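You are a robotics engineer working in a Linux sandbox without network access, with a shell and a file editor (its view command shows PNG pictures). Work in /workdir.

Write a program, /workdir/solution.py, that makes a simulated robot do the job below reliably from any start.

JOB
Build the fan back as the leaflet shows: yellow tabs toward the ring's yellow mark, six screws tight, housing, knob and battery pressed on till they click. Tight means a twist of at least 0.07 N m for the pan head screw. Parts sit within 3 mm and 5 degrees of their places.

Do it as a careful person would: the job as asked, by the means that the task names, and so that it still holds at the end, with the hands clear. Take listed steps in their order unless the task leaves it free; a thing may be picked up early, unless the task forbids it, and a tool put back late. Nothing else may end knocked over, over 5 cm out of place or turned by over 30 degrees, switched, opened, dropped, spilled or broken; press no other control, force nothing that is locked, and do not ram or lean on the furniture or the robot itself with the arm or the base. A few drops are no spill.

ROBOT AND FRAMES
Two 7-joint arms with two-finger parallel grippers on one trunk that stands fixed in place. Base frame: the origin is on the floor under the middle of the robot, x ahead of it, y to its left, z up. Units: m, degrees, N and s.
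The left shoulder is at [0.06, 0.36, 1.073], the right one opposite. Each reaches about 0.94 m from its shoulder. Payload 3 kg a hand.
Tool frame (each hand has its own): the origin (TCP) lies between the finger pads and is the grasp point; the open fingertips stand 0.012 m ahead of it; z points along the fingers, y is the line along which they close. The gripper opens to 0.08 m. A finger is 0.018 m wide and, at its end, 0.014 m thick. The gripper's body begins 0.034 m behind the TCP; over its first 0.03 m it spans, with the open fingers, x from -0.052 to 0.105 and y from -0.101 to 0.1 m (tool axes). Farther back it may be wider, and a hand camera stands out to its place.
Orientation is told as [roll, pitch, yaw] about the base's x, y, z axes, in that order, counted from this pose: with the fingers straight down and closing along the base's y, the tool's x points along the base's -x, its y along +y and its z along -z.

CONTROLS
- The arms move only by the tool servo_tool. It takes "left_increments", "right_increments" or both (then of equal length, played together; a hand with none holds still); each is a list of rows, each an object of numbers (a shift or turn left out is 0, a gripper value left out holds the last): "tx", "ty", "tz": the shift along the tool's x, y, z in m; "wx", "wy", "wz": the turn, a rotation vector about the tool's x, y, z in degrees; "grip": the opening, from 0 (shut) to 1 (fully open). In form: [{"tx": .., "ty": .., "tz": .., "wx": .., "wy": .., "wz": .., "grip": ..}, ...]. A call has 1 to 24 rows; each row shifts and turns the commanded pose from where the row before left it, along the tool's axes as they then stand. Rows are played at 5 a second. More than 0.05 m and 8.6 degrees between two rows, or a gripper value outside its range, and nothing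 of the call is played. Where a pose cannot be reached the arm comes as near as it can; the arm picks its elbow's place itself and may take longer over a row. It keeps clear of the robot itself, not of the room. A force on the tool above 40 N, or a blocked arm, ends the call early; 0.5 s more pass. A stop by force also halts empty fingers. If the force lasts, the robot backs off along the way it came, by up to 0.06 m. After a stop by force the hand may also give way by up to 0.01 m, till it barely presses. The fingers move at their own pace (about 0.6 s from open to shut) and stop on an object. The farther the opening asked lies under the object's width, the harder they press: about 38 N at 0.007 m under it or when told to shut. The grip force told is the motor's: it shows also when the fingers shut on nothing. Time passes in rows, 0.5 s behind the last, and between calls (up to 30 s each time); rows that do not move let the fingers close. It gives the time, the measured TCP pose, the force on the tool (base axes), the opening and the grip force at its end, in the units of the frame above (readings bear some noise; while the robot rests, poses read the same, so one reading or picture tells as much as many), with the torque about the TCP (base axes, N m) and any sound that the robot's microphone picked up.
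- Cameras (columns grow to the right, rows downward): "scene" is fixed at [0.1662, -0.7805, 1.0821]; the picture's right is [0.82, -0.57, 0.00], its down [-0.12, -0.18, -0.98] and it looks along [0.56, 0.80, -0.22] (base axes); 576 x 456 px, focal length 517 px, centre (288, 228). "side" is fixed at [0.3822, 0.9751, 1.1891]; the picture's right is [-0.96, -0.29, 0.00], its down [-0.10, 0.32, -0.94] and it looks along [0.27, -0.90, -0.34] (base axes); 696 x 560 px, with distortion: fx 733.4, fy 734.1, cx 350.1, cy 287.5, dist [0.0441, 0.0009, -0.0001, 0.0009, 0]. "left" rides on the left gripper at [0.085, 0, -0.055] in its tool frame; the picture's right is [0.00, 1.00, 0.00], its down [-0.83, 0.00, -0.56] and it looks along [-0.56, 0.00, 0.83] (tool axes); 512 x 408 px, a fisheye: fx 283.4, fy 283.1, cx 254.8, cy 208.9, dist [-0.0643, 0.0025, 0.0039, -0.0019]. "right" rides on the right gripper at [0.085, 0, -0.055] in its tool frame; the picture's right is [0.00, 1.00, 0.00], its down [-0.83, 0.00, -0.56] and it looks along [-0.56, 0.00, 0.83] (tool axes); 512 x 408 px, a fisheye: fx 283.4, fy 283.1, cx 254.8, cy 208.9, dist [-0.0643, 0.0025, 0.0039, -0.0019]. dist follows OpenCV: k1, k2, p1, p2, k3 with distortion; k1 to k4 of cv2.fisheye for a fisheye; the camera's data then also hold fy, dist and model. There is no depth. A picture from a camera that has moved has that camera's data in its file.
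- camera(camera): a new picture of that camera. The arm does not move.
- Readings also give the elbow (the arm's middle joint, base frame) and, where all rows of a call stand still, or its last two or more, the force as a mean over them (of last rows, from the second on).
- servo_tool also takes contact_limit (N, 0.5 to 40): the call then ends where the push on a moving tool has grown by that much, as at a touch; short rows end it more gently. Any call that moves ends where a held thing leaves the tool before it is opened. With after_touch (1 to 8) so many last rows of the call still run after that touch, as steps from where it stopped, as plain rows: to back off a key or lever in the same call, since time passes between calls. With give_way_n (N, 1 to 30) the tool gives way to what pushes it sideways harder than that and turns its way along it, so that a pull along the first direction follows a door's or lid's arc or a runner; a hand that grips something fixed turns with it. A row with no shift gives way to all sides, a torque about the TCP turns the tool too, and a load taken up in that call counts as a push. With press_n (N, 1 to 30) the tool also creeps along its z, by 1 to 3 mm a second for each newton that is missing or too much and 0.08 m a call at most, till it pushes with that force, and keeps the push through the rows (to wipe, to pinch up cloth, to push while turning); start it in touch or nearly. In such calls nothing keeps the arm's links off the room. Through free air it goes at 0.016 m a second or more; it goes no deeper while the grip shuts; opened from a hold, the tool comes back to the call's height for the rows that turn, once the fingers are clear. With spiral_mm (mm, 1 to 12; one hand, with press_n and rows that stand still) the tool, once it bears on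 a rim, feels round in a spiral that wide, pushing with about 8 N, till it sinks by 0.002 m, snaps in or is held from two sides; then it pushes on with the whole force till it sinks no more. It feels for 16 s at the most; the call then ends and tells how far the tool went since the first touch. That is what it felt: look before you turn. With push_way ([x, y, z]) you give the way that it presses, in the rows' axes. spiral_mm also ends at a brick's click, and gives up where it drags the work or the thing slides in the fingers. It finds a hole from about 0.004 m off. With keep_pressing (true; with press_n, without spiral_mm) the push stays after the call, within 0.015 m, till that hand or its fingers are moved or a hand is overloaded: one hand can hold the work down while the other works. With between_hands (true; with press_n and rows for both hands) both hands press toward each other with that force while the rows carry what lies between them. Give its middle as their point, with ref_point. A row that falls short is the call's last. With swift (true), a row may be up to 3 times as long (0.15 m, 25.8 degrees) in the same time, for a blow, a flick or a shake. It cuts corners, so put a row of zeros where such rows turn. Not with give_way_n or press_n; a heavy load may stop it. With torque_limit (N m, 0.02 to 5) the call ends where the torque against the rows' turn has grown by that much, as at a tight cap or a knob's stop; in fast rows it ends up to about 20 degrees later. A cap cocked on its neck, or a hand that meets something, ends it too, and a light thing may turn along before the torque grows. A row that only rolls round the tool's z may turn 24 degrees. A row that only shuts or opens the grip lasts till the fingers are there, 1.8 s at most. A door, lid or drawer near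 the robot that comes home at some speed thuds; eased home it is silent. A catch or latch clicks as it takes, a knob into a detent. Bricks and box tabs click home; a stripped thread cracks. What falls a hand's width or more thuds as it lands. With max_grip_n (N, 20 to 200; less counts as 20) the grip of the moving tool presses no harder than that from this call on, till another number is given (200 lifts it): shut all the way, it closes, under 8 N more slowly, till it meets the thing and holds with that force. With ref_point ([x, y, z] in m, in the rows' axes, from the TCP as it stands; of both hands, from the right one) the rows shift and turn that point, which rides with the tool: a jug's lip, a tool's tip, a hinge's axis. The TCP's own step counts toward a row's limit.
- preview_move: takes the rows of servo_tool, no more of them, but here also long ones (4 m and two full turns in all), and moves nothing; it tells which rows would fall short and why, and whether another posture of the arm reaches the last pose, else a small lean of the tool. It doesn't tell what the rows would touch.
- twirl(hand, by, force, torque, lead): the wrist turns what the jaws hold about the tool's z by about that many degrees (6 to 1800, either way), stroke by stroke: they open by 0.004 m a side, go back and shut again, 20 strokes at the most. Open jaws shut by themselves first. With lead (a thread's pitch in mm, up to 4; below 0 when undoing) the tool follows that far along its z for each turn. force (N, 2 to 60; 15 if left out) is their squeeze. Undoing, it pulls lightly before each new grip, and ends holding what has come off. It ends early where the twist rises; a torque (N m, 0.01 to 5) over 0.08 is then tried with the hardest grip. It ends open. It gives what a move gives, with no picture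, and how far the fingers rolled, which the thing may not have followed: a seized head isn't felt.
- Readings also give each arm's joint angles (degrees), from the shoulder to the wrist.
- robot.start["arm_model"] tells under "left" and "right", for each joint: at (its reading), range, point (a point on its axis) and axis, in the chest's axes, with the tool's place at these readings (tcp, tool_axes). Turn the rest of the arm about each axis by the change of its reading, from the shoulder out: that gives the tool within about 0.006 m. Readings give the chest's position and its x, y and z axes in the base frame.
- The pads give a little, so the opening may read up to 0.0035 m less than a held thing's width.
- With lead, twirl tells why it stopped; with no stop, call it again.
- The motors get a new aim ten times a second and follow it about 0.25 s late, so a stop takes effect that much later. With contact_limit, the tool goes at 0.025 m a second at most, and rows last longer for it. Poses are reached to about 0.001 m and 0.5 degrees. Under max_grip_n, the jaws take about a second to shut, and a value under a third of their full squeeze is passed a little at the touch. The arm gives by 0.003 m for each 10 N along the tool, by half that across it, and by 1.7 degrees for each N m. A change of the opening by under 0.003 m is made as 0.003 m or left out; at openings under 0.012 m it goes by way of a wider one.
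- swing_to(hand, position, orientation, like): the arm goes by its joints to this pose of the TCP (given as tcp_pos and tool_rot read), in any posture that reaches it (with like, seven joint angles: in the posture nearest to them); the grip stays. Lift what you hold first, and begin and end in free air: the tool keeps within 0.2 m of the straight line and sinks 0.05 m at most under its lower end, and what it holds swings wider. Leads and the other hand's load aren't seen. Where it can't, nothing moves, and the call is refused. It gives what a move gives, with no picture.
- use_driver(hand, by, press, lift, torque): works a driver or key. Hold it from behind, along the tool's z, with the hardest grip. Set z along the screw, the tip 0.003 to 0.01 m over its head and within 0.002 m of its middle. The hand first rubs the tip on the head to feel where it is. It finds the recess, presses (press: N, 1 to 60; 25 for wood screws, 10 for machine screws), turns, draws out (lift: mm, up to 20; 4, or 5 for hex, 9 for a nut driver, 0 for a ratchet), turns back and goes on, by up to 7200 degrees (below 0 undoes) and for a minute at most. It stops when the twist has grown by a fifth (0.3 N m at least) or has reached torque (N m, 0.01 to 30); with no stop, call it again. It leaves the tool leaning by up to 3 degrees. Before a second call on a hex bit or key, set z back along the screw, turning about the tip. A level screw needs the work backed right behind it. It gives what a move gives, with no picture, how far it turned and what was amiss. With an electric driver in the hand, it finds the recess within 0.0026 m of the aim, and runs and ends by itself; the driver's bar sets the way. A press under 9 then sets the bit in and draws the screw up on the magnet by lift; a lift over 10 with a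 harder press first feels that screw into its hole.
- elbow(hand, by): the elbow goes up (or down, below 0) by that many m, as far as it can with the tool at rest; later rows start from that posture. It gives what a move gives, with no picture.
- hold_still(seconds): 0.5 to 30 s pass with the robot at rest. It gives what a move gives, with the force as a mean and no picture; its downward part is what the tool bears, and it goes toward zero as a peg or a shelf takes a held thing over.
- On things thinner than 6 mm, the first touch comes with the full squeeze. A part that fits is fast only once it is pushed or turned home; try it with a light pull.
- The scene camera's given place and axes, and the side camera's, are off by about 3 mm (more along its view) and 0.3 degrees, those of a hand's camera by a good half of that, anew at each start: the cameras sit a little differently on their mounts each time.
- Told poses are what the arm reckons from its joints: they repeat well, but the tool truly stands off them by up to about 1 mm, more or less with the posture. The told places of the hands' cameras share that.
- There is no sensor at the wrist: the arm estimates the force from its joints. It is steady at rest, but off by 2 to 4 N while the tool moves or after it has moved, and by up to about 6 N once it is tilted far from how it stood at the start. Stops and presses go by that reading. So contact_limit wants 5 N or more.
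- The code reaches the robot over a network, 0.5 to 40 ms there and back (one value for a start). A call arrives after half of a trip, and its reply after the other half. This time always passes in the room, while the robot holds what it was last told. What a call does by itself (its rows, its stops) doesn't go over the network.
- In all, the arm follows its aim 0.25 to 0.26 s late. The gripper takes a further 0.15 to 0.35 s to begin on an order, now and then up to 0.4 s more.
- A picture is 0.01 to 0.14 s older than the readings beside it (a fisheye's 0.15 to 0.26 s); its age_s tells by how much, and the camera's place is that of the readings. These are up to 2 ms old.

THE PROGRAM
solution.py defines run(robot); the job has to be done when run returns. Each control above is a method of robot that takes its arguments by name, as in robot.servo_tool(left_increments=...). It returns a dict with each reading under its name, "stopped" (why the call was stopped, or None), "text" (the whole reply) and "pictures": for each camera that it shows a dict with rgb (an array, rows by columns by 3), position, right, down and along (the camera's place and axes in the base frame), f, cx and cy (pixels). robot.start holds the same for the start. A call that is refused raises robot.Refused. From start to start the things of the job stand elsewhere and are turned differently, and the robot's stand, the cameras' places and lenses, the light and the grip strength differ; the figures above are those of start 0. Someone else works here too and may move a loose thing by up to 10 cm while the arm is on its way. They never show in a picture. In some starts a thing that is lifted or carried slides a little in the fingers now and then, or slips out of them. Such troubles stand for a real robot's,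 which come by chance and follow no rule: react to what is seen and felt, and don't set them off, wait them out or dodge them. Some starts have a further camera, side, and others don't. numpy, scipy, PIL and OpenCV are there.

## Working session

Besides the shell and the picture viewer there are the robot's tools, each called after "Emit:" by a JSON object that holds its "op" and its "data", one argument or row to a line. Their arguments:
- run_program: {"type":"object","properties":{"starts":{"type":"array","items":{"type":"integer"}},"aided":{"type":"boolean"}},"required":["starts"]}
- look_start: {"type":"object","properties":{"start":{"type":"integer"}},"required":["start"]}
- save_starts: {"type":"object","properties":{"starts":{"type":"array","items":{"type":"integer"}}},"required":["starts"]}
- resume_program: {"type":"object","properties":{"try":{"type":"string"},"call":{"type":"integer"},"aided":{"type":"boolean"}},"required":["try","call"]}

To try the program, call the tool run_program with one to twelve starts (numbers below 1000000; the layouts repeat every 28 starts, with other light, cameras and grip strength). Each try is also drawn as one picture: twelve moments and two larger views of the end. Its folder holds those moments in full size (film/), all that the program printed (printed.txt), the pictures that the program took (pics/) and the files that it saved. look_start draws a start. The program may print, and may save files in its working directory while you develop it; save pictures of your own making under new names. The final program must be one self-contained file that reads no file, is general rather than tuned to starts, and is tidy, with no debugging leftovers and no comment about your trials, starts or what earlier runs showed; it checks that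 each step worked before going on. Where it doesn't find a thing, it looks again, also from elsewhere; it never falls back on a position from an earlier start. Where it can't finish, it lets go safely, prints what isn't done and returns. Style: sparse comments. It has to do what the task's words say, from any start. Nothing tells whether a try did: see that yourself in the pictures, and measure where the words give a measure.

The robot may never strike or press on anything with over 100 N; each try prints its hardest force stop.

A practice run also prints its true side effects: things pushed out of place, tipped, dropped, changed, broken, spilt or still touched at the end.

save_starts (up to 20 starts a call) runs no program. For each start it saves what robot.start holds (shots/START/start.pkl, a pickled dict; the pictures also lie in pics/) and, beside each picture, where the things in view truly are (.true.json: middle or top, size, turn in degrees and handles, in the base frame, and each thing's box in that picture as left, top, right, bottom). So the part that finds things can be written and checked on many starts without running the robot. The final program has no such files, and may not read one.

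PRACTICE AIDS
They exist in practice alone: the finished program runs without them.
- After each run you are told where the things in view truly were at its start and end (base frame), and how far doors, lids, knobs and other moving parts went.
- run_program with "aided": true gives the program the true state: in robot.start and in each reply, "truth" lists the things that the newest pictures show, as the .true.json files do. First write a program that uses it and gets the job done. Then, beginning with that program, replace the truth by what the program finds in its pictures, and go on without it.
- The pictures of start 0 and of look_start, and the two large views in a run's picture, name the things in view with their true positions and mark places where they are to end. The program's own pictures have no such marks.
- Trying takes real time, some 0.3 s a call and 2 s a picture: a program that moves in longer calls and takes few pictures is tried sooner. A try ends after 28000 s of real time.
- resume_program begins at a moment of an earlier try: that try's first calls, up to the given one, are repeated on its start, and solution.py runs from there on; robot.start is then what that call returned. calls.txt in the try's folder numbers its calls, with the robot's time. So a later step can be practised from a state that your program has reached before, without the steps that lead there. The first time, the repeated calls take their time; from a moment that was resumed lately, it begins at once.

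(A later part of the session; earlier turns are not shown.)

```bash
cd /workdir && cat prog/d_plan.py && sed -n 1,150p prog/e_work.py
```

```text
# `before` and `after` are the tool's pose in the thing's frame before and after the fingers shut.
Grasp = namedtuple('Grasp', 'before after widths opening cost')
Plan = namedtuple('Plan', 'cost hand grasp goal')
NO_PLAN = Plan(np.inf, None, None, None)


def pinch(point, yaw, pitch):
    """The tool's pose over the point, which is in mm, with the lowest edge of the fingers at its height."""
    lean = np.radians(abs(pitch))
    return pose((point + UP * (12.5 * np.cos(lean) + 9 * np.sin(lean))) / 1000, tool_axes(yaw, pitch))


def grasps(point, yaws, pitches, width, opening, cost=0.0, lean=25):
    widths = width / 1000 - 0.0035, width / 1000 + 0.002
    return [Grasp(tool, tool, widths, opening / 1000, cost + (pitch / lean) ** 2)
            for yaw, pitch in product(yaws, pitches) for tool in [pinch(point, yaw, pitch)]]


def head_grasps():
    """Grasps on a standing screw, as deep as the rim of its hole allows."""
    for aside, pitch in product((-4.5, 0, 4.5), (-30, -22, -15, -9, 0, 9, 15, 22, 30)):
        sine = np.sin(np.radians(pitch))
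        height = max(11, 9.9 + 9 * abs(sine) + aside * sine)
        tool = pose(UP * height / 1000, tool_axes(0, pitch)) @ pose((-aside / 1000, 0, -0.0125))
        for yaw in range(0, 360, 15) if height < 13.5 else ():
            yield Grasp(flat((0, 0, 0), yaw) @ tool, tool, (0.005, 0.01), 0.02,
                        abs(aside) / 20 + (pitch / 24) ** 2 + (height - 11) / 8)


GRASPS = {
    'guard': grasps((0, 0, 60), (0, 180), (-20, -10, 0, 10, 20), 36, 60, lean=15)
    + grasps((0, 0, 60), (90, 270), (-20, -10, 0, 10, 20), 44, 66, lean=15),
    'handle': [grasp for y in (0, -20, 20) for grasp in grasps(
        (-11, y, 31), (90, 270), (-32, -22, -12, 0, 12, 22, 32, 42), 12, 32, abs(y) / 20)],
    'housing': grasps((-8, 0, 7), (0, 180), (-30, -20, -10, 0, 10, 20, 30), 55, 74, lean=12)
    + grasps((21, 0, 25), (90, 270), (-24, -12, 0, 12, 24), 64.3, 72, 0.8, 12),
    'knob': [grasp._replace(before=flat((0, 0, 0), yaw) @ grasp.before) for yaw in range(0, 360, 15)
             for grasp in grasps((0, 0, 3), (0,), (-30, -20, -10, 0, 10, 20, 30, 40), 23, 40, lean=12)],
    'battery': grasps((0, 0, 20), (0, 180), (-30, -20, -10, 0, 10, 20, 30, 40), 50.5, 70, lean=12)
    + grasps((0, 0, 20), (90, 270), (-30, -20, -10, 0, 10, 20, 30, 40), 64.5, 80, 0.5, 12),
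    'driver': grasps((0, 0, 181), (0, 180), (-30,), 42, 76, -1.4),
    'standing screw': list(head_grasps()),
    'lying screw': [Grasp(*[inverse(lying_screw(0)) @ pinch((-5.7, 0, 0), 180, 45)] * 2, (0.0065, 0.0095), 0.02, 0)],
    'inverted screw': [],
}

# Where a thing at rest may be held to shift it: between two points (mm), with the hand's yaw, by how much
# the hand may be askew and rolled, and the width between the pads.
HOLDS = {
    'guard': [((0, 0, 66), (0, 0, 70), 0, 8, 0, 36), ((0, 0, 66), (0, 0, 70), 90, 8, 0, 44)],
    'handle': [((-11, -35, 39), (-11, 35, 39), 90, 28, 28, 12)],
    'housing': [((-30, 0, 17), (30, 0, 17), 0, 10, 8, 55), ((21, -15, 30), (21, 15, 30), 90, 0, 0, 64)],
    'knob': [((0, 0, 9), (0, 0, 14), 0, 90, 12, 23)],
    'battery': [((-20, 0, 36), (20, 0, 36), 0, 14, 10, 51), ((0, -14, 36), (0, 14, 36), 90, 8, 8, 65)],
    'lying screw': [((-2.5, 0, 4.4), (-2.5, 0, 4.4), 0, 90, 7, 7)],
    'inverted screw': [((0, 0, 4), (0, 0, 4), 0, 90, 7, 7)],
}


def resting(kind):
    return {'lying screw': lying_screw(0), 'inverted screw': inverted_screw(0)}.get(kind, np.eye(4))


@lru_cache
def passed_points(kind):
    """The points of a resting thing that the fingers have to pass on their way down."""
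    solids = SHAPES['guard'][2:3] if kind == 'guard' else SHAPES[kind.split()[-1]]
    points = apply(resting(kind), surface_points(solids, radius_of(solids) / 8 + 0.001))
    return np.vstack([points - UP * drop for drop in (0, 0.005, 0.01)])


def rough_grasp(kind, dice):
    """A grasp that only serves to lay a thing down elsewhere, drawn with ten dice (-1 to 1); None if it would not hold."""
    first, last, yaw, askew, roll, width = HOLDS[kind][-int(dice[9] > 0)]
    point = (np.add(first, last) + np.subtract(last, first) * dice[0]) / 2000
    yaw, askew, roll, pitch = yaw + 180 * (dice[1] > 0), askew * dice[2], roll * dice[3], 7 + 38 * dice[4]
    tool = pose(point, turn(UP * (yaw + askew)) @ turn((roll, 0, 0)) @ tool_axes(0, pitch))
    tool = tool @ pose((0.008 * dice[5], 0, -0.0075 + 0.003 * dice[6]))
    x, y, z = apply(inverse(tool), passed_points(kind)).T
    across, meets_palm = y[(np.abs(x) < 0.014) & (z < 0.014)], z[x > -0.056].min() < -0.031
    opening = min(np.ptp(across) + 0.013 * 2.6 ** dice[7], 0.08)
    play = (opening - np.ptp(across)) / 2 - 0.0016
    tool = tool @ pose((0, (across.min() + across.max()) / 2 + play * dice[8], 0))
    lowest = apply(tool, finger_points(opening))[:, 2].min() - 0.0005
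    tool = shifted(tool, -UP * (lowest if 'screw' in kind else min(lowest - 0.002, 0)))
    x, y, z = apply(inverse(tool), point)
    margins = np.array([0.008 - abs(x), 0.011 - z, play * (1 - abs(dice[8]))])
    if margins.min() < 0 or meets_palm:
        return None
    cost = (2 * np.exp(-1000 * margins).sum() + (pitch / 50) ** 2 + (roll / 20) ** 2 + (y / 0.01) ** 2
            + (length(point[:2]) / 0.035) ** 2 + (askew / 90) ** 2 * {'knob': 0, 'inverted screw': 0, 'lying screw': 2.5}.get(kind, 10))
    if kind == 'lying screw':
        after = inverse(lying_screw(0)) @ pinch((-2, 0, 0), yaw, pitch)
    elif kind == 'inverted screw':
        after = inverse(lying_screw(0)) @ pinch((-4, 0, 0), *((0, 45) if pitch < 10 else (180, -24)))
    else:
        after = pose(point, turn(UP * yaw) @ turn((roll * (kind == 'handle'), 0, 0)) @ tool_axes(0, pitch)) @ pose((-x, 0, -z))
    return Grasp(inverse(resting(kind)) @ tool, after, (width / 1000 - 0.004, width / 1000 + 0.012), opening, cost)


def attitude(kind, frame):
    if kind != 'screw':
        return kind
    return 'standing screw' if frame[2, 2] > 0.8 else 'inverted screw' if frame[2, 2] < -0.8 else 'lying screw'


def any_yaw(frame, step=15):
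    return np.array([swivelled(frame, frame[:3, 3], UP * yaw) for yaw in range(0, 360, step)])


def finger_points(openings):
    return FINGER_POINTS + np.multiply.outer(openings / 2 - 0.01, np.sign(FINGER_POINTS) * (0, 1, 0))


@lru_cache
def shape_points(kind):
    return surface_points(SHAPES[kind], 0.012)


FINGER_POINTS = surface_points(finger_solids(0.02), 0.006)
HAND_POINTS = np.vstack([surface_points(HAND_SOLIDS[:4], 0.012), surface_points(HAND_SOLIDS[4:], 0.024)])


class Relief:
    """How high the things on the bench stand, each widened by several margins."""
    CELL, CORNER, SIZE = 0.0015, np.array([0.0, -0.85]), np.array([900, 1150])
    MARGINS = (0.0015, 0.0045, 0.009, 0.018)

    def __init__(self, things, floor=BENCH):
        heights = np.full(self.SIZE, floor, np.float32)
        for thing in things:
            frame = thing.pose
            for solid in thing.solids:
                corners = apply(frame, solid.points)
                cells = self.cells(corners)
                low, high = cells.min(0), cells.max(0) + 1
                x, y = (self.CORNER[i] + np.arange(low[i], high[i]) * self.CELL for i in (0, 1))
                top = np.full(high - low, corners[:, 2].max())
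                for a, b, c, d in solid.planes @ inverse(frame):
                    if c > 0.1:
                        top = np.minimum(top, -(a * x[:, None] + b * y + d) / c)
                inside = cv2.fillConvexPoly(np.zeros(top.shape, np.uint8), cv2.convexHull((cells - low)[:, ::-1]), 1)
                patch = heights[low[0]:high[0], low[1]:high[1]]
                patch[:] = np.maximum(patch, top * inside)
        self.layers = [cv2.dilate(heights, cv2.getStructuringElement(
            cv2.MORPH_ELLIPSE, (2 * round(margin / self.CELL) + 1,) * 2)) for margin in self.MARGINS]

    def cells(self, points):
        return np.clip((points[..., :2] - self.CORNER) / self.CELL + 0.5, 0, self.SIZE - 1).astype(np.int32)

    def gaps(self, points):
        """For each margin and each set of points, how high the set stays above everything."""
        x, y = np.moveaxis(self.cells(points), -1, 0)
        return np.array([(points[..., 2] - layer[x, y]).min(-1) for layer in self.layers])

    def rate(self, hand, tools, openings):
        """What it costs to bring the hand down to each of the poses; infinite where it can't be done."""
        chain, costs = hand.chain, np.full(len(tools), np.inf)
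        live = np.flatnonzero((length(tools[:, :2, 3] - chain.shoulder[:2]) < 0.94) & (tools[:, 2, 2] < -0.68))
        live = live[self.gaps(apply(tools[live], HAND_POINTS[::11]))[0] > 0.002]
        fingers = self.gaps(apply(tools[live], finger_points(np.resize(openings, len(tools))[live]))) < -0.0005
        costs[live], live = (0, 1.0, 0.4, 0.1) @ fingers + np.where(fingers[0], np.inf, 0), live[~fingers[0]]
        body = self.gaps(apply(tools[live], HAND_POINTS)) < np.array([[0.002], [0.003], [0.0045], [0.006]])
        costs[live] += (0, 1.5, 0.6, 0.25) @ body + np.where(body[0], np.inf, 0)
        live = live[~body[0]]
        if len(live):
            (joints, reached), (raised, leaves) = (chain.solve(shifted(tools[live], UP * lift)) for lift in (0, 0.06))
            reached &= leaves & (self.gaps(chain.underside(joints))[3] > 0.01)
            costs[live] += np.where(reached, (chain.strain(joints) + chain.strain(raised)) / 2, np.inf)
        for miss in hand.misses:
            costs += 2 * ((length((tools - miss)[:, :2, 3]) < 0.015) & (angle_between(tools, miss) < 20))
        wrists = apply(tools, (0, 0, -0.25))[:, :2]
        room = np.minimum(wrists[:, 0] - 0.1, length(wrists - chain.shoulder[:2] * (1, -1)) - 0.22)
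        costs += np.where(room > 0, 30 * np.maximum(0.09 - room, 0), np.inf)
        return costs + 12 * np.maximum(np.abs(tools[:, 1, 3] - chain.shoulder[1]) - 0.6, 0)

    def rate_grasps(self, hand, frames, choices, placing=False):
        """Costs of taking a thing from each frame (rows), or of leaving it there, by each grasp (columns)."""
        keys = [(*grasp.after.flat, release_of(grasp)) if placing else (*grasp.before.flat, grasp.opening) for grasp in choices]
        keys, columns = np.unique(keys, axis=0, return_inverse=True)
        tools = frames[:, None] @ keys[:, :16].reshape(-1, 4, 4)
        return self.rate(hand, tools.reshape(-1, 4, 4), keys[:, 16]).reshape(len(frames), -1)[:, columns.ravel()]

    def misfit(self, hand, tools, openings):
        """How badly the hand would run into things in each of the poses; infinite where they are out of reach."""
        points = np.concatenate([apply(tools, finger_points(openings))[:, ::2], apply(tools, HAND_POINTS[::2])], 1)
        x, y = np.moveaxis(self.cells(points), -1, 0)
        depths = np.clip(self.layers[0][x, y] - points[..., 2], 0, 0.01)
        return np.where(hand.chain.solve(tools)[1], depths.sum(1) * 100, np.inf)

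    def passable(self, chain, first, last, points, margin):
        """Whether the arm, with those points of the tool, can swing from one posture to the other."""
        joints = np.linspace(first, last, int(np.abs(last - first).max() / 3) + 3)
        tools = chain.forward(joints)[0]
        places = tools[:, :3, 3]
        return (length(places - np.linspace(places[0], places[-1], len(places))).max() < 0.17
                and places[:, 2].min() > places[[0, -1], 2].min() - 0.04
                and self.gaps(apply(tools, points))[margin].min() > 0.012
                and self.gaps(chain.underside(joints))[3].min() > 0.01)

    def route(self, hand, goal, points):
        """Poses, each with its posture, that lead from above where the hand is to above the goal."""
        chain, ends = hand.chain, []
        postures = hand.reading('joint angles'), chain.solve(goal[None])[0][0]
        for tool, near in zip((hand.aim, goal), postures):
            tools = np.array([shifted(tool, UP * lift) for lift in (0, 0.015, 0.032, 0.055, 0.085, 0.12, 0.17, 0.23, 0.3)])
            joints, reached = chain.solve(tools, 0, near)
            ends.append(list(zip(tools, joints))[:1 + np.argmin([*reached[1:], False])])
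        raised = np.array([(q[0], 0, 0, 100, 0, 80, q[6]) for q in (postures[0], np.mean(postures, 0), postures[1])])
        raised = list(zip(chain.forward(raised)[0], raised))
        pairs = sorted(product(*ends), key=lambda pair: pair[0][0][2, 3] + pair[1][0][2, 3])
        routes = [[first, *via, last] for via in ([], raised[1:2], raised) for first, last in pairs]
        aside = np.random.default_rng(0).normal(np.mean(postures, 0), 14, (400, 7)).clip(*chain.limits.T)
        routes += [[ends[0][-1], via, ends[1][-1]] for via in zip(chain.forward(aside)[0], aside)]
        for margin, route in product((3, 1), routes):
            if all(self.passable(chain, a, b, points, margin) for (_, a), (_, b) in pairwise(route)):
                return route
        raise Setback(f'there is no way for the {hand.side} arm')


def release_of(grasp):
    return min(grasp.opening, grasp.widths[1] + 0.009)


PARTS = ('guard', 'housing', 'battery', 'handle', 'knob')
PARKING = {'left': pose((0.32, 0.58, 1.15), tool_axes(0)), 'right': pose((0.32, -0.58, 1.15), tool_axes(0))}

# Rounds of pictures: the hand, its camera's x and y from the middle of the search, the tool's yaw and pitch.
RING_SEARCH = [
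    [('left', -0.08, 0.2, 0, 10), ('right', -0.08, -0.2, 0, 10), ('right', 0.05, -0.1, 90, 25)],
    [('right', -0.15, -0.4, 0, 15), ('right', 0.2, -0.3, 120, 25), ('left', -0.15, 0.4, 0, 15), ('left', 0.2, 0.2, -120, 25)],
]
PART_SEARCH = [
    [('left', -0.05, 0.3, 0, 20), ('left', 0.1, 0.4, -110, 20), ('right', -0.2, -0.4, 0, 15), ('right', -0.2, -0.1, 0, 15),
     ('right', 0, -0.45, 80, 15), ('right', 0, -0.15, 90, 25), ('right', 0.15, -0.05, 180, 30),
     ('right', 0.15, -0.25, 170, 30)],
    [('right', 0.2, -0.5, 130, 25), ('right', 0.02, -0.32, 180, 30), ('right', -0.15, -0.25, 90, 30),
     ('right', -0.1, -0.52, 45, 25), ('right', -0.05, 0, 0, 30), ('left', -0.2, 0.15, 0, 25), ('left', 0.15, 0.2, -170, 30)],
]


class Workplace:
    """What is where, and how the hands get about."""

    def __init__(self, robot):
        self.link = Link(robot)
        self.hands = {side: Hand(self.link, side) for side in PARKING}
        self.hand = self.hands['right']
        self.things, self.screws = {}, []
        self.floor = self.foreign = None
        self.random = np.random.default_rng(0)

    def __getitem__(self, name):
        return self.things[name]

    def all_but(self, *these):
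        return [thing for thing in (*self.things.values(), *self.screws) if not any(map(thing.rides_on, these))]

    def load(self):
        return next((thing for thing in self.all_but() if thing.carrier is self.hand), None)

    def loose_screws(self):
        return [screw for screw in self.screws if screw.carrier is None]

    def loose_parts(self):
        return [self[name] for name in PARTS if self[name].carrier is None]

    # Moving

    def use(self, hand):
        for other in self.hands.values():
            if other is not hand:
                self.park(other)
        self.hand = hand

    def nearest_hand(self, thing):
        """Calls on the hand that is nearest to the thing, and tells an easy pose for it there."""
        self.use(min(self.hands.values(), key=lambda hand: length(hand.chain.shoulder - thing.place)))
        return pose(thing.place, tool_axes(self.hand.chain.bearing(thing.pose), -15))

    def park(self, hand):
        if apart(hand.aim, PARKING[hand.side]) > 0.02:
            self.hand = hand
            self.travel(PARKING[hand.side])

    def travel(self, goal):
        hand, others = self.hand, self.all_but(self.hand)
        points = [apply(inverse(hand.pose) @ thing.pose, shape_points(thing.kind))
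                  for thing in self.all_but() if thing not in others]
        points = np.vstack([HAND_POINTS, finger_points(hand.width), *points])
        route = Relief(others, BENCH + 0.037).route(hand, goal, points)
        note('route', route, goal)
        try:
            hand.follow(route[0][0])
            for tool, joints in route[1:]:
                hand.swing(tool, joints)
            hand.follow(goal, pace=0.018)
        except Setback as setback:
            hand.misses += [goal] * ('left the tool' not in str(setback))
            raise

    def descend(self, tool, points=((0, 0, 0.012),)):
        """Brings the hand over the pose and then carefully down to it."""
        hand = self.hand
        if length((tool - hand.aim)[:2, 3]) < 0.006 and angle_between(tool, hand.aim) < 4:
            hand.follow(at_height(tool, hand.aim[2, 3]))
        else:
            self.travel(shifted(tool, UP * 0.05))
        for gap, pace, force in ((0.012, 0.005, 11), (0, 0.003, 9)):
            if hand.probe(tool[2, 3] + gap, pace, force):
                hand.misses.append(tool)
                raise Setback('the hand met something on its way down')
            hand.settle(points)

    # Looking

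    def overlook(self, centre, side, x, y, yaw, pitch):
        self.use(self.hands[side])
        tool = pose((centre[0] + x, centre[1] + y, BENCH + 0.37), tool_axes(yaw, pitch)) @ pose(-LENS[:3, 3])
        outward = (tool[:3, 3] - self.hand.chain.shoulder) * (1, 1, 0)
        tools = np.array([shifted(tool, outward * (0.55 / length(outward) - 1) * t) for t in np.linspace(0, 1, 20)])
        self.travel(tools[self.hand.chain.solve(tools, spare=8)[1].argmax()])
        self.hand.open_wide()
        return self.hand.picture()

    def look(self, point, near, height=0.14):
        """A picture of the point from that height, with the hand turned as in `near` if that gives a clear view."""
        hand, load = self.hand, self.load()
        axes = [near[:3, :3]]
        if load is None or load.kind == 'screw':
            axes += [tool_axes(yaw, pitch) for yaw in range(0, 360, 30) for pitch in (-30, -15, 0, 25)]
        tools = np.array([pose(near[:3, 3], turned) for turned in axes])
        eyes = apply(tools, LENS[:3, 3])
        tools[:, 2, 3] += np.maximum(point[2] + height - eyes[:, 2], 0.035 if load else 0.05)
        relief = Relief(self.all_but(hand))
        sight = point + (apply(tools, LENS[:3, 3]) - point)[:, None] * np.linspace(0.06, 0.9, 30)[:, None]
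        costs = np.minimum(relief.rate(hand, tools, 0.08), 30) / 2 + angle_between(tools, near) / 45
        self.travel(tools[np.argmin(costs + 8 * (relief.gaps(sight)[1] < 0))])
        if load is None:
            hand.open_wide()
        return hand.picture()

    def observe(self, thing, near):
        """Looks at a thing and corrects its pose; tells whether it is still about where it was."""
        corners = apply(thing.pose, shape_points(thing.kind))
        view = self.look(np.append(corners.mean(0)[:2], corners[:, 2].max()), near, 0.13 + radius_of(thing.solids) * 0.6)
        return self.update(thing, view)

    def update(self, thing, view):
        """Corrects a thing's pose from the view; tells whether it was seen."""
        others = [other for other in self.all_but() if other is not thing]
        if thing.carrier is self.hand:
            x, y = thing.pose[:3, :2].T
            motions = [(*x * .005, 0, 0, 0), (*y * .003, 0, 0, 0), (0, 0, 0, *y * 4), (0, 0, 0, *x)]
            frame, score = fit(thing.solids, thing.pose, [view], motions, pivot=inverse(thing.local)[:3, 3])
            seen = score > 0.42
            note('update', thing, view, frame, score, others)
            if apart(frame, thing.pose) < 0.011:
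                return seen
        elif thing.kind == 'screw':
            support = self.support_of(thing)
            if support is self['block']:
                self.update(support, view)
            frame, score = fit_screw(view, apply(thing.pose, (0, 0, 0.012)), support,
                                     [other for other in others if other is not support], attitude('screw', thing.pose))
            seen = score > 0.7
            if seen:
                thing.carrier = self['block'] if attitude('screw', frame) == 'standing screw' else None
        else:
            frame, score = fit(thing.solids, thing.pose, [view], sliding(0.005, 4 * (thing.kind != 'knob')), others)
            seen = score > 0.42
            if seen and thing.kind == 'battery' and thing.carrier is None and label_is_reversed(view, frame):
```

```bash
cd /workdir && sed -n 151,330p prog/e_work.py
```

```text
                frame = frame @ flat((0, 0, 0), 180)
        note('update', thing, view, frame, score, others)
        if seen:
            thing.put(frame, thing.carrier)
        return seen

    def support_of(self, screw):
        return min((None, self['jig'], self['block'], self['stand']),
                   key=lambda support: abs(top_of(support) + 0.004 - apply(screw.pose, (0, 0, 0.013))[2]))

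    def locate(self, name, views, centre, half, floor=BENCH):
        if name not in self.things:
            frame = find(name, views, centre, half, floor, self.all_but())
            if frame is not None:
                self.things[name] = Thing(name, frame)
        return name in self.things

    def find_ring(self):
        views = []
        for side, hand in self.hands.items():
            self.hand = hand
            hand.lift(max(BENCH + 0.33 - hand.aim[2, 3], 0))
            hand.open_wide()
            hand.lens_shift = hand.lens_shift + lens_shift(hand.picture())
            views.append(hand.picture())
        for stops in RING_SEARCH:
            views += [self.overlook((0.62, 0.05), *stop) for stop in stops]
            if self.locate('ring', views, (0.62, 0.05), (0.45, 0.5), BENCH + 0.012):
                self.sight_ring()
                self.things['jig'] = Thing('jig', at_height(self['ring'].pose, BENCH))
                return
        raise Setback('the ring is not to be seen')

    def sight_ring(self):
        self.update(self['ring'], self.overlook(self['ring'].place, 'left', -0.05, 0, 0, 10))

    def survey(self):
        """Finds anew everything that lies loose, and the first time also what stands fixed."""
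        self.things = {name: thing for name, thing in self.things.items() if name not in PARTS or thing.carrier}
        self.screws = [screw for screw in self.screws if screw.carrier]
        middle, views = self['jig'].place[:2], []
        left, right, whole = (middle + (0, 0.3), (0.35, 0.4)), (middle - (0, 0.3), (0.35, 0.35)), (middle, (0.35, 0.7))
        for number, stops in enumerate(PART_SEARCH):
            views += [self.overlook(middle, *stop) for stop in stops]
            if 'stand' not in self.things and self.locate('full stand', views, *(whole if number else right)):
                frame = self.things.pop('full stand').pose
                self.things.update(stand=Thing('stand', frame), driver=Thing('driver', frame @ DRIVER_SEAT))
            missing = [name for name in ('block', *PARTS) if not self.locate(
                name, views, *(whole if number else left if name == 'guard' else right))]
            missing += ['stand'] * ('stand' not in self.things)
            if not missing:
                self.map_floor(views)
                missing = self.find_screws(views, *whole)
            if not missing:
                return
        raise Setback(f'not to be seen: {", ".join(missing)}')

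    def map_floor(self, views):
        if self.floor is None:
            self.floor = plane_points(self['jig'].place, (0.45, 0.7), 0.005, BENCH)
            self.foreign = off_mat(views, self.floor, self.all_but())
            wedges = backdrop(self.floor, self.foreign, self['jig'].place[0] + 0.16)
            self.things['backdrop'] = Thing('backdrop', np.eye(4), wedges)

    def find_screws(self, views, centre, half):
        found = []
        for support in (None, self['block'], self['jig'], self['stand']):
            others = [thing for thing in self.all_but() if thing is not support]
            region = (centre, half) if support is None else (support.place, (radius_of(support.solids),) * 2)
            if len(self.screws) + sum(score > 0.85 for _, score in found) < 6:
                found += [max((fit_screw(view, spot, support, others) for view in best_views(views, spot)),
                              key=lambda result: result[1], default=(None, 0))
                          for spot in screw_spots(views, *region, support, others)[:9]]
        found.sort(key=lambda result: -result[1])
        note('screws', found)
        for frame, score in found:
            if score > 0.6 and len(self.screws) < 6:
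                screw = Thing('screw', frame)
                screw.put(frame, self['block'] if attitude('screw', frame) == 'standing screw' else None)
                if (score > 0.87 or self.observe(screw, self.nearest_hand(screw))) and all(
                        length(apply(screw.pose - other.pose, (0, 0, 0.012))) > 0.005 for other in self.screws):
                    self.screws.append(screw)
        return ['a screw'] * (len(self.screws) < 6)

    # Choosing grasps

    def plan(self, starts, goals, choices, relief):
        """For each start the cheapest way to take the thing from there to one of the goals."""
        best = [NO_PLAN] * len(starts)
        for hand in self.hands.values() if choices else ():
            leaving = relief.rate_grasps(hand, goals, choices, placing=True)
            usable = np.flatnonzero(np.isfinite(leaving.min(0)))
            if len(usable):
                costs = relief.rate_grasps(hand, starts, [choices[k] for k in usable])
                costs += [leaving[:, k].min() + choices[k].cost + 0.6 * (hand is not self.hand) for k in usable]
                for number, k in enumerate(costs.argmin(1)):
                    if costs[number, k] < best[number].cost:
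                        best[number] = Plan(costs[number, k], hand, choices[usable[k]], goals[leaving[:, usable[k]].argmin()])
        return best

    def free_places(self, thing, relief):
        """For each of some free spots on the mat, the nearest and roomiest first, the poses the thing can rest in."""
        x, y = np.moveaxis(relief.cells(self.floor), -1, 0)
        room = ndimage.distance_transform_edt(relief.layers[0][x, y] < BENCH + 0.001) * 0.005
        room[ndimage.distance_transform_edt(~self.foreign) * 0.005 < max(radius_of(thing.solids), 0.035)] = 0
        costs = length(self.floor - (thing.place + self['block'].place) / 2) - 2.5 * np.minimum(room, 0.09)
        costs[room < radius_of(thing.solids) * 0.8 + 0.02] = np.inf
        for _ in range(30):
            if np.isfinite(costs.min()):
                spot = self.floor.reshape(-1, 3)[costs.argmin()]
                costs[length(self.floor - spot) < 0.04] = np.inf
                places = any_yaw(lying_screw(spot) if thing.kind == 'screw' else pose(spot), 30)
                places = places[relief.gaps(apply(places, shape_points(thing.kind)))[2] > -0.001]
                if len(places):
                    yield places

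    def direct(self, thing, goals):
        choices = GRASPS[attitude(thing.kind, thing.pose)]
        return self.plan(thing.pose[None], goals, choices, Relief(self.all_but(thing)))[0]

    def takings(self, thing, others):
        """The best few ways to take the thing in order to shift it. In a tight spot they are bred from near misses."""
        kind, relief, plans = attitude(thing.kind, thing.pose), Relief(others), [NO_PLAN]
        for hand in sorted(self.hands.values(), key=lambda hand: length(hand.chain.shoulder - thing.place)):
            throws = self.random.uniform(-1, 1, (500, 10))
            for survivors in (0, 150, 100, 70, 50, 30, 15, 15):
                drawn = [(grasp, dice) for dice in throws if (grasp := rough_grasp(kind, dice))]
                tools, _, _, openings, risks = map(np.array, zip(*(grasp for grasp, _ in drawn)))
                costs = relief.rate(hand, thing.pose @ tools, openings) + risks
                plans += [Plan(cost, hand, grasp, None) for cost, (grasp, _) in zip(costs, drawn)]
                plans = sorted(plans, key=lambda plan: plan.cost)[:8]
                if plans[0].cost < 2.5:
                    return plans
                costs = np.minimum(costs, 8 + risks + relief.misfit(hand, thing.pose @ tools, openings))
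                parents = [drawn[k][1] for k in costs.argsort()[:survivors] if costs[k] < np.inf]
                if parents:
                    throws = self.random.normal(self.random.choice(parents, 1500), 0.08 + survivors / 1200).clip(-1, 1)
                elif survivors:
                    break
                else:
                    throws = self.random.uniform(-1, 1, (5000, 10))
        return plans

    def blockers(self, thing):
        """The loose things that are in the way of a much easier grasp on the thing."""
        loose = [other for other in self.loose_parts() + self.loose_screws() if other is not thing]
        hemmed_in = self.takings(thing, self.all_but(thing))[0]
        freed = self.takings(thing, self.all_but(thing, *loose))[0] if hemmed_in.cost > 3.5 else hemmed_in
        if freed.cost + 2 >= hemmed_in.cost:
            return []
        costs = [Relief(others).rate(freed.hand, thing.pose[None] @ freed.grasp.before, freed.grasp.opening)[0]
                 for others in [[]] + [[other] for other in loose]]
        return [other for other, cost in zip(loose, costs[1:]) if cost > costs[0] + 1]

    def detour(self, thing, goals=None, later=()):
        """A plan to lay the thing where it can be taken again, for one of the goals and with the later things there."""
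        now, then = Relief(self.all_but(thing)), Relief([*self.all_but(thing), *later])
        takings = [plan for plan in self.takings(thing, self.all_but(thing)) if plan.cost < np.inf]
        best = NO_PLAN
        for number, places in enumerate(self.free_places(thing, then) if takings else ()):
            choices = GRASPS[attitude(thing.kind, places[0])]
            onward = [leg.cost for leg in self.plan(places, places if goals is None else goals, choices, then)]
            if thing.kind == 'screw':
                onward += ndimage.uniform_filter1d(np.minimum(onward, 7), 3, mode='wrap')
            for k in np.argsort(onward)[:3]:
                if onward[k] < best.cost:
                    leg = self.plan(thing.pose[None], places[k:k + 1], [plan.grasp for plan in takings], now)[0]
                    if leg.cost + onward[k] + number / 20 < best.cost:
                        best = leg._replace(cost=leg.cost + onward[k] + number / 20)
            if best.cost < takings[0].cost + 1.5 + number / 4:
                break
        return best
```

```bash
cd /workdir && sed -n 1,270p prog/f_job.py
```

```text
# What each part is mounted on, and its pose in that.
SEATS = {
    'guard': ('ring', pose((0, 0, 0.023))), 'handle': ('guard', pose((-0.08, 0, 0.07))),
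    'housing': ('guard', pose((0.014, 0, 0.0585))), 'knob': ('housing', pose((-0.036, 0, 0.024))),
    'battery': ('housing', pose((0.021, 0, 0.024))),
}
# The mouths of the screw holes in the guard's frame.
RING_HOLES = [(x, y, 0.0065) for x, y in product((0.0919, -0.0919), repeat=2)]
HANDLE_HOLES = [(-0.07, y, 0.0723) for y in (-0.045, 0.045)]
STANDING_DEPTH, TIGHT_DEPTH = 0.008, 0.012
# The turns of the fan at which the ring's lugs clear the jig's clamps.
FAN_YAWS = (0, 180, 135, -135, 45, -45)


class Job(Workplace):
    def __init__(self, robot):
        super().__init__(robot)
        self.tight, self.mounted, self.just_seen = set(), set(), None

    def build(self):
        if 'ring' not in self.things:
            self.attempt(self.find_ring)
            self.attempt(self.survey)
        if 'guard' not in self.mounted:
            for _ in self.screws:
                self.attempt(self.stand_screw_ahead)
            self.attempt(self.clear_jig)
        self.attempt(self.mount, 'guard')
        self.fasten(RING_HOLES)
        if 'handle' not in self.mounted:
            self.attempt(self.present, HANDLE_HOLES)
        self.attempt(self.mount, 'handle')
        self.fasten(HANDLE_HOLES)
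        self.attempt(self.turn_fan, 0)
        for name in ('housing', 'knob', 'battery'):
            self.attempt(self.mount, name)

    def left_to_do(self):
        names = [name for name in SEATS if name not in self.mounted]
        return names + [f'{6 - len(self.tight)} of the screws'] * (len(self.tight) < 6)

    def attempt(self, step, *arguments):
        for number in range(8):
            try:
                if number:
                    self.recover()
                    self.survey()
                note('step', step.__name__, arguments)
                return step(*arguments)
            except Setback as setback:
                print(f'{step.__name__}: {setback}')
        raise GiveUp(f'{step.__name__} keeps failing')

    def recover(self):
        """Gets the hand clear and empty."""
        hand, load = self.hand, self.load()
        if load is not None and hand.width < hand.grasp.widths[0]:
            load.put(load.pose)
            load = None
        if load is None:
            hand.grip(hand.width + 0.01)
        with suppress(Setback):
            hand.lift(0.03)
        if load is not None:
            self.put_away(load)

    # Taking and leaving things

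    def next_move(self, candidates, goals):
        """A thing to move, a plan for it, and whether that plan takes one of the candidates to a goal."""
        ranked = sorted(((thing, self.direct(thing, goals)) for thing in candidates),
                        key=lambda pair: min(pair[1].cost, 9) + apart(pair[0].pose, goals[0]))
        for thing, direct in ranked:
            if direct.cost > 5 and thing.carrier is None and thing.kind != 'driver':
                other, detour = self.shifting(thing, goals)
                if detour.cost + 2.5 < direct.cost:
                    return other, detour, False
            if direct.hand:
                return thing, direct, True
        raise NoGrasp(f'no grasp suits the {candidates[0].kind}')

    def shifting(self, thing, goals, later=()):
        """The thing, or first one that is in its way, and a plan to lay that down elsewhere."""
        room = Thing('room', pose((*thing.place[:2], BENCH)), [lathe([(0, 120), (20, 120)])])
        for other in self.blockers(thing):
            detour = self.detour(other, later=[room, Thing('guard', self.fan_pose(0))])
            if detour.hand:
                return other, detour
        return thing, self.detour(thing, goals, later)

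    def fetch(self, candidates, goals):
        """Takes one of the candidates in a grasp that suits a goal, shifting things on the mat first if need be."""
        for _ in range(12):
            thing, plan, straight = self.next_move(candidates, goals)
            note('plan', thing, plan, straight)
            if self.pick_up(thing, plan):
                if straight:
                    return thing
                self.set_down(thing, plan.goal)
        raise Setback(f'the {candidates[0].kind} never came to lie well')

    def clear_jig(self):
        """Moves away what would be hard to take with the guard on the ring."""
        guard = Thing('guard', self.fan_pose(0))
        for thing in self.loose_parts()[1:] + self.loose_screws():
            for _ in range(8):
                later = self.takings(thing, [*self.all_but(thing), guard])[0].cost
                if later < 2.5 or later <= self.takings(thing, self.all_but(thing))[0].cost + 1.5:
                    break
                other, plan = self.shifting(thing, None, [guard])
                note('plan', other, plan, False)
                if plan.hand is None:
                    break
                if self.pick_up(other, plan):
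                    self.set_down(other, plan.goal)

    def pick_up(self, thing, plan):
        """False if the last look shows that the plan no longer holds."""
        hand, grasp = plan.hand, plan.grasp
        self.use(hand)
        planned, on_floor = thing.pose @ grasp.before, thing in self.loose_screws()
        if thing.kind == 'driver':
            self.update(self['stand'], self.look(apply(thing.pose, (0, 0, 0.22)), planned, 0.06))
            thing.put(levelled(self['stand'].pose @ DRIVER_SEAT, thing.place[2]))
        elif self.just_seen != (thing, self.link.reply['clock']):
            self.confirm(self['guard'] if thing.carrier is self['guard'] else thing, planned)
            self.just_seen = thing, self.link.reply['clock']
        tool = thing.pose @ grasp.before
        if apart(tool, planned) > 0.012 or angle_between(tool, planned) > 20 or np.isinf(
                Relief(self.all_but(thing)).rate(hand, tool[None], grasp.opening)[0]):
            return False
        hand.grip(grasp.opening)
        self.descend(shifted(tool, UP * 0.002 * on_floor))
        if on_floor:
            hand.probe(tool[2, 3] - 0.0025, 0.001, 5)
            hand.follow(at_height(hand.aim, hand.pose[2, 3] + 0.0002))
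        hand.grip(0)
        note('gripped', thing, grasp)
        if not grasp.widths[0] < hand.width < grasp.widths[1]:
            hand.misses.append(tool)
            raise Setback(f'the grasp on the {thing.kind} failed')
        carrier, thing.carrier = thing.carrier, hand
        thing.local, hand.grasp = inverse(grasp.after), grasp
        self.lift_off(thing, 0.075 if thing.kind == 'driver' else 0.02, carrier)
        return True

    def lift_off(self, thing, by, carrier=None):
        hand, height = self.hand, self.hand.aim[2, 3]
        if hand.probe(height + by, 0.005, 20):
            hand.probe(height, 0.005, 35)
            self.let_go(thing, thing.pose, carrier)
            raise Setback(f'the {thing.kind} is stuck')
        self.check_hold()

    def confirm(self, thing, near):
        carrier = thing.carrier
        if not self.observe(thing, near) or thing.carrier is not carrier:
            if thing.carrier is self['block']:
                self.screws.remove(thing)
            raise Setback(f'the {thing.kind} is not where it should be')

    def check_hold(self):
        if self.hand.width < self.hand.grasp.widths[0]:
            raise Setback(f'the {self.load().kind} slipped out')

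    def placing_costs(self, thing, goals):
        return Relief(self.all_but(thing)).rate(self.hand, goals @ inverse(thing.local), release_of(self.hand.grasp))

    def choose(self, thing, goals):
        """The index of the goal that suits the grasp on the thing best."""
        costs = self.placing_costs(thing, goals)
        if np.isinf(costs.min()):
            raise Setback(f'the {thing.kind} cannot be taken to its place')
        return np.argmin(costs + angle_between(goals, thing.pose) / 400)

    def bring(self, thing, goal, gap):
        size = radius_of(thing.solids) / 2
        self.descend(shifted(goal @ inverse(thing.local), UP * gap), apply(thing.local, [(size, 0, 0), (-size, 0, 0)]))
        self.check_hold()
        note('brought', thing, goal)

    def sink(self, thing, goal, beyond=0.002):
        """Lowers a held thing till it touches; tells how far it stays above the goal."""
        self.hand.probe((goal @ inverse(thing.local))[2, 3] - beyond, {'screw': 0.0012, 'driver': 0.003}.get(thing.kind, 0.002))
        note('sunk', thing, goal)
        return (thing.pose - goal)[2, 3]

    def dabs(self, thing, goal, play, lift, tries):
        """Lowers a held thing at spot after spot round the goal, the likeliest first; yields how far it stays above it."""
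        spots = plane_points(goal[:3, 3], (7 * play, 7 * play), play / 3, 0)[..., :2].reshape(-1, 2)
        odds = np.exp(-length(spots - goal[:2, 3]) / play)
        self.bring(thing, goal, lift)
        for _ in range(tries):
            yield self.sink(thing, goal, 0.0045)
            odds *= 1 - 0.97 * np.exp(-(length(spots - thing.place[:2]) / (1.3 * play)) ** 4)
            above = shifted(self.hand.aim, UP * max(lift - (thing.pose - goal)[2, 3], 0.002))
            self.hand.follow(above, shifted(above, np.append(spots[odds.argmax()] - thing.place[:2], 0)), pace=0.015)
        raise Setback(f'the {thing.kind} does not go into its place')

    def feel_in(self, thing, goal, force, spiral):
        """Pushes a held thing down, feeling round for the way in; tells how far it stays above the goal."""
        self.hand.press(force, spiral_mm=spiral)
        note('felt', thing, goal)
        return (thing.pose - goal)[2, 3]

    def let_go(self, thing, frame, carrier=None):
        self.check_hold()
        self.hand.grip(release_of(self.hand.grasp))
        thing.put(frame, carrier)
        self.hand.lift(0.045 if thing.kind == 'driver' else 0.025, 0.012)

    def set_down(self, thing, goal):
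        self.bring(thing, goal, 0.008)
        if all(self.sink(thing, goal, -0.0008 if thing.kind == 'screw' else 0.006) > 0.012 for _ in range(2)):
            raise Setback(f'the {thing.kind} does not reach the mat')
        self.let_go(thing, goal)

    def put_away(self, thing):
        if thing.kind == 'driver':
            return self.return_driver()
        if self['ring'].rides_on(thing):
            return self.lower_fan(min(FAN_YAWS, key=lambda yaw: angle_between(self.fan_pose(yaw), thing.pose)))
        relief = Relief(self.all_but(thing))
        for places in self.free_places(thing, relief):
            held = places if attitude(thing.kind, thing.local) == thing.kind else np.array(
                [pinch((*place[:2, 3] * 1000, BENCH * 1000 + 9), yaw_of(place), 20) @ thing.local for place in places])
            costs = relief.rate(self.hand, held @ inverse(thing.local), release_of(self.hand.grasp))
            if costs.min() < 4:
                self.bring(thing, held[costs.argmin()], 0.004)
                self.sink(thing, held[costs.argmin()], 0.012)
                return self.let_go(thing, places[costs.argmin()])
        raise Setback(f'there is no room for the {thing.kind}')

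    # Screws

    def stand_screw(self):
        """Stands a loose screw in the block, where it can be taken by its head."""
        block = self['block']
        holes = [np.array(hole) / 1000 for hole in BLOCK_HOLES]
        holes = [hole for hole in holes
                 if all(length((screw.local[:3, 3] - hole)[:2]) > 0.01 for screw in self.screws if screw.carrier is block)]
        seats = np.vstack([any_yaw(pose(hole - UP * 0.0035), 20) for hole in holes])
        screw = self.fetch(self.loose_screws(), block.pose @ seats)
        seat = seats[self.choose(screw, block.pose @ seats)]
        self.update(block, self.look(apply(block.pose, seat[:3, 3]), block.pose @ seat @ inverse(screw.local), 0.13))
        self.insert(screw, block, seat, 0.0035)
        self.confirm(screw, self.hand.aim)

    def stand_screw_ahead(self):
        with suppress(NoGrasp):
            if self.loose_screws():
                self.stand_screw()

    def insert(self, screw, base, seat, depth):
        goal, rim, slack = base.pose @ seat, depth, 0.001 + depth / 7
        for height in self.dabs(screw, goal, 0.0007, depth + 0.0025, 45):
            rim = max(rim, min(height, depth + 0.002))
            if slack < height < rim - 0.0012:
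                self.feel_in(screw, goal, 5, 1.5)
                height = self.sink(screw, goal, 0.0045)
            if height < -0.0033 and base.kind == 'guard':
                raise Setback('the screw went down beside its hole')
            if height < slack:
                return self.let_go(screw, shifted(goal, UP * (depth - STANDING_DEPTH)), base)

    def hole_seats(self, hole):
        return any_yaw(pose(hole - UP * 0.007))
```

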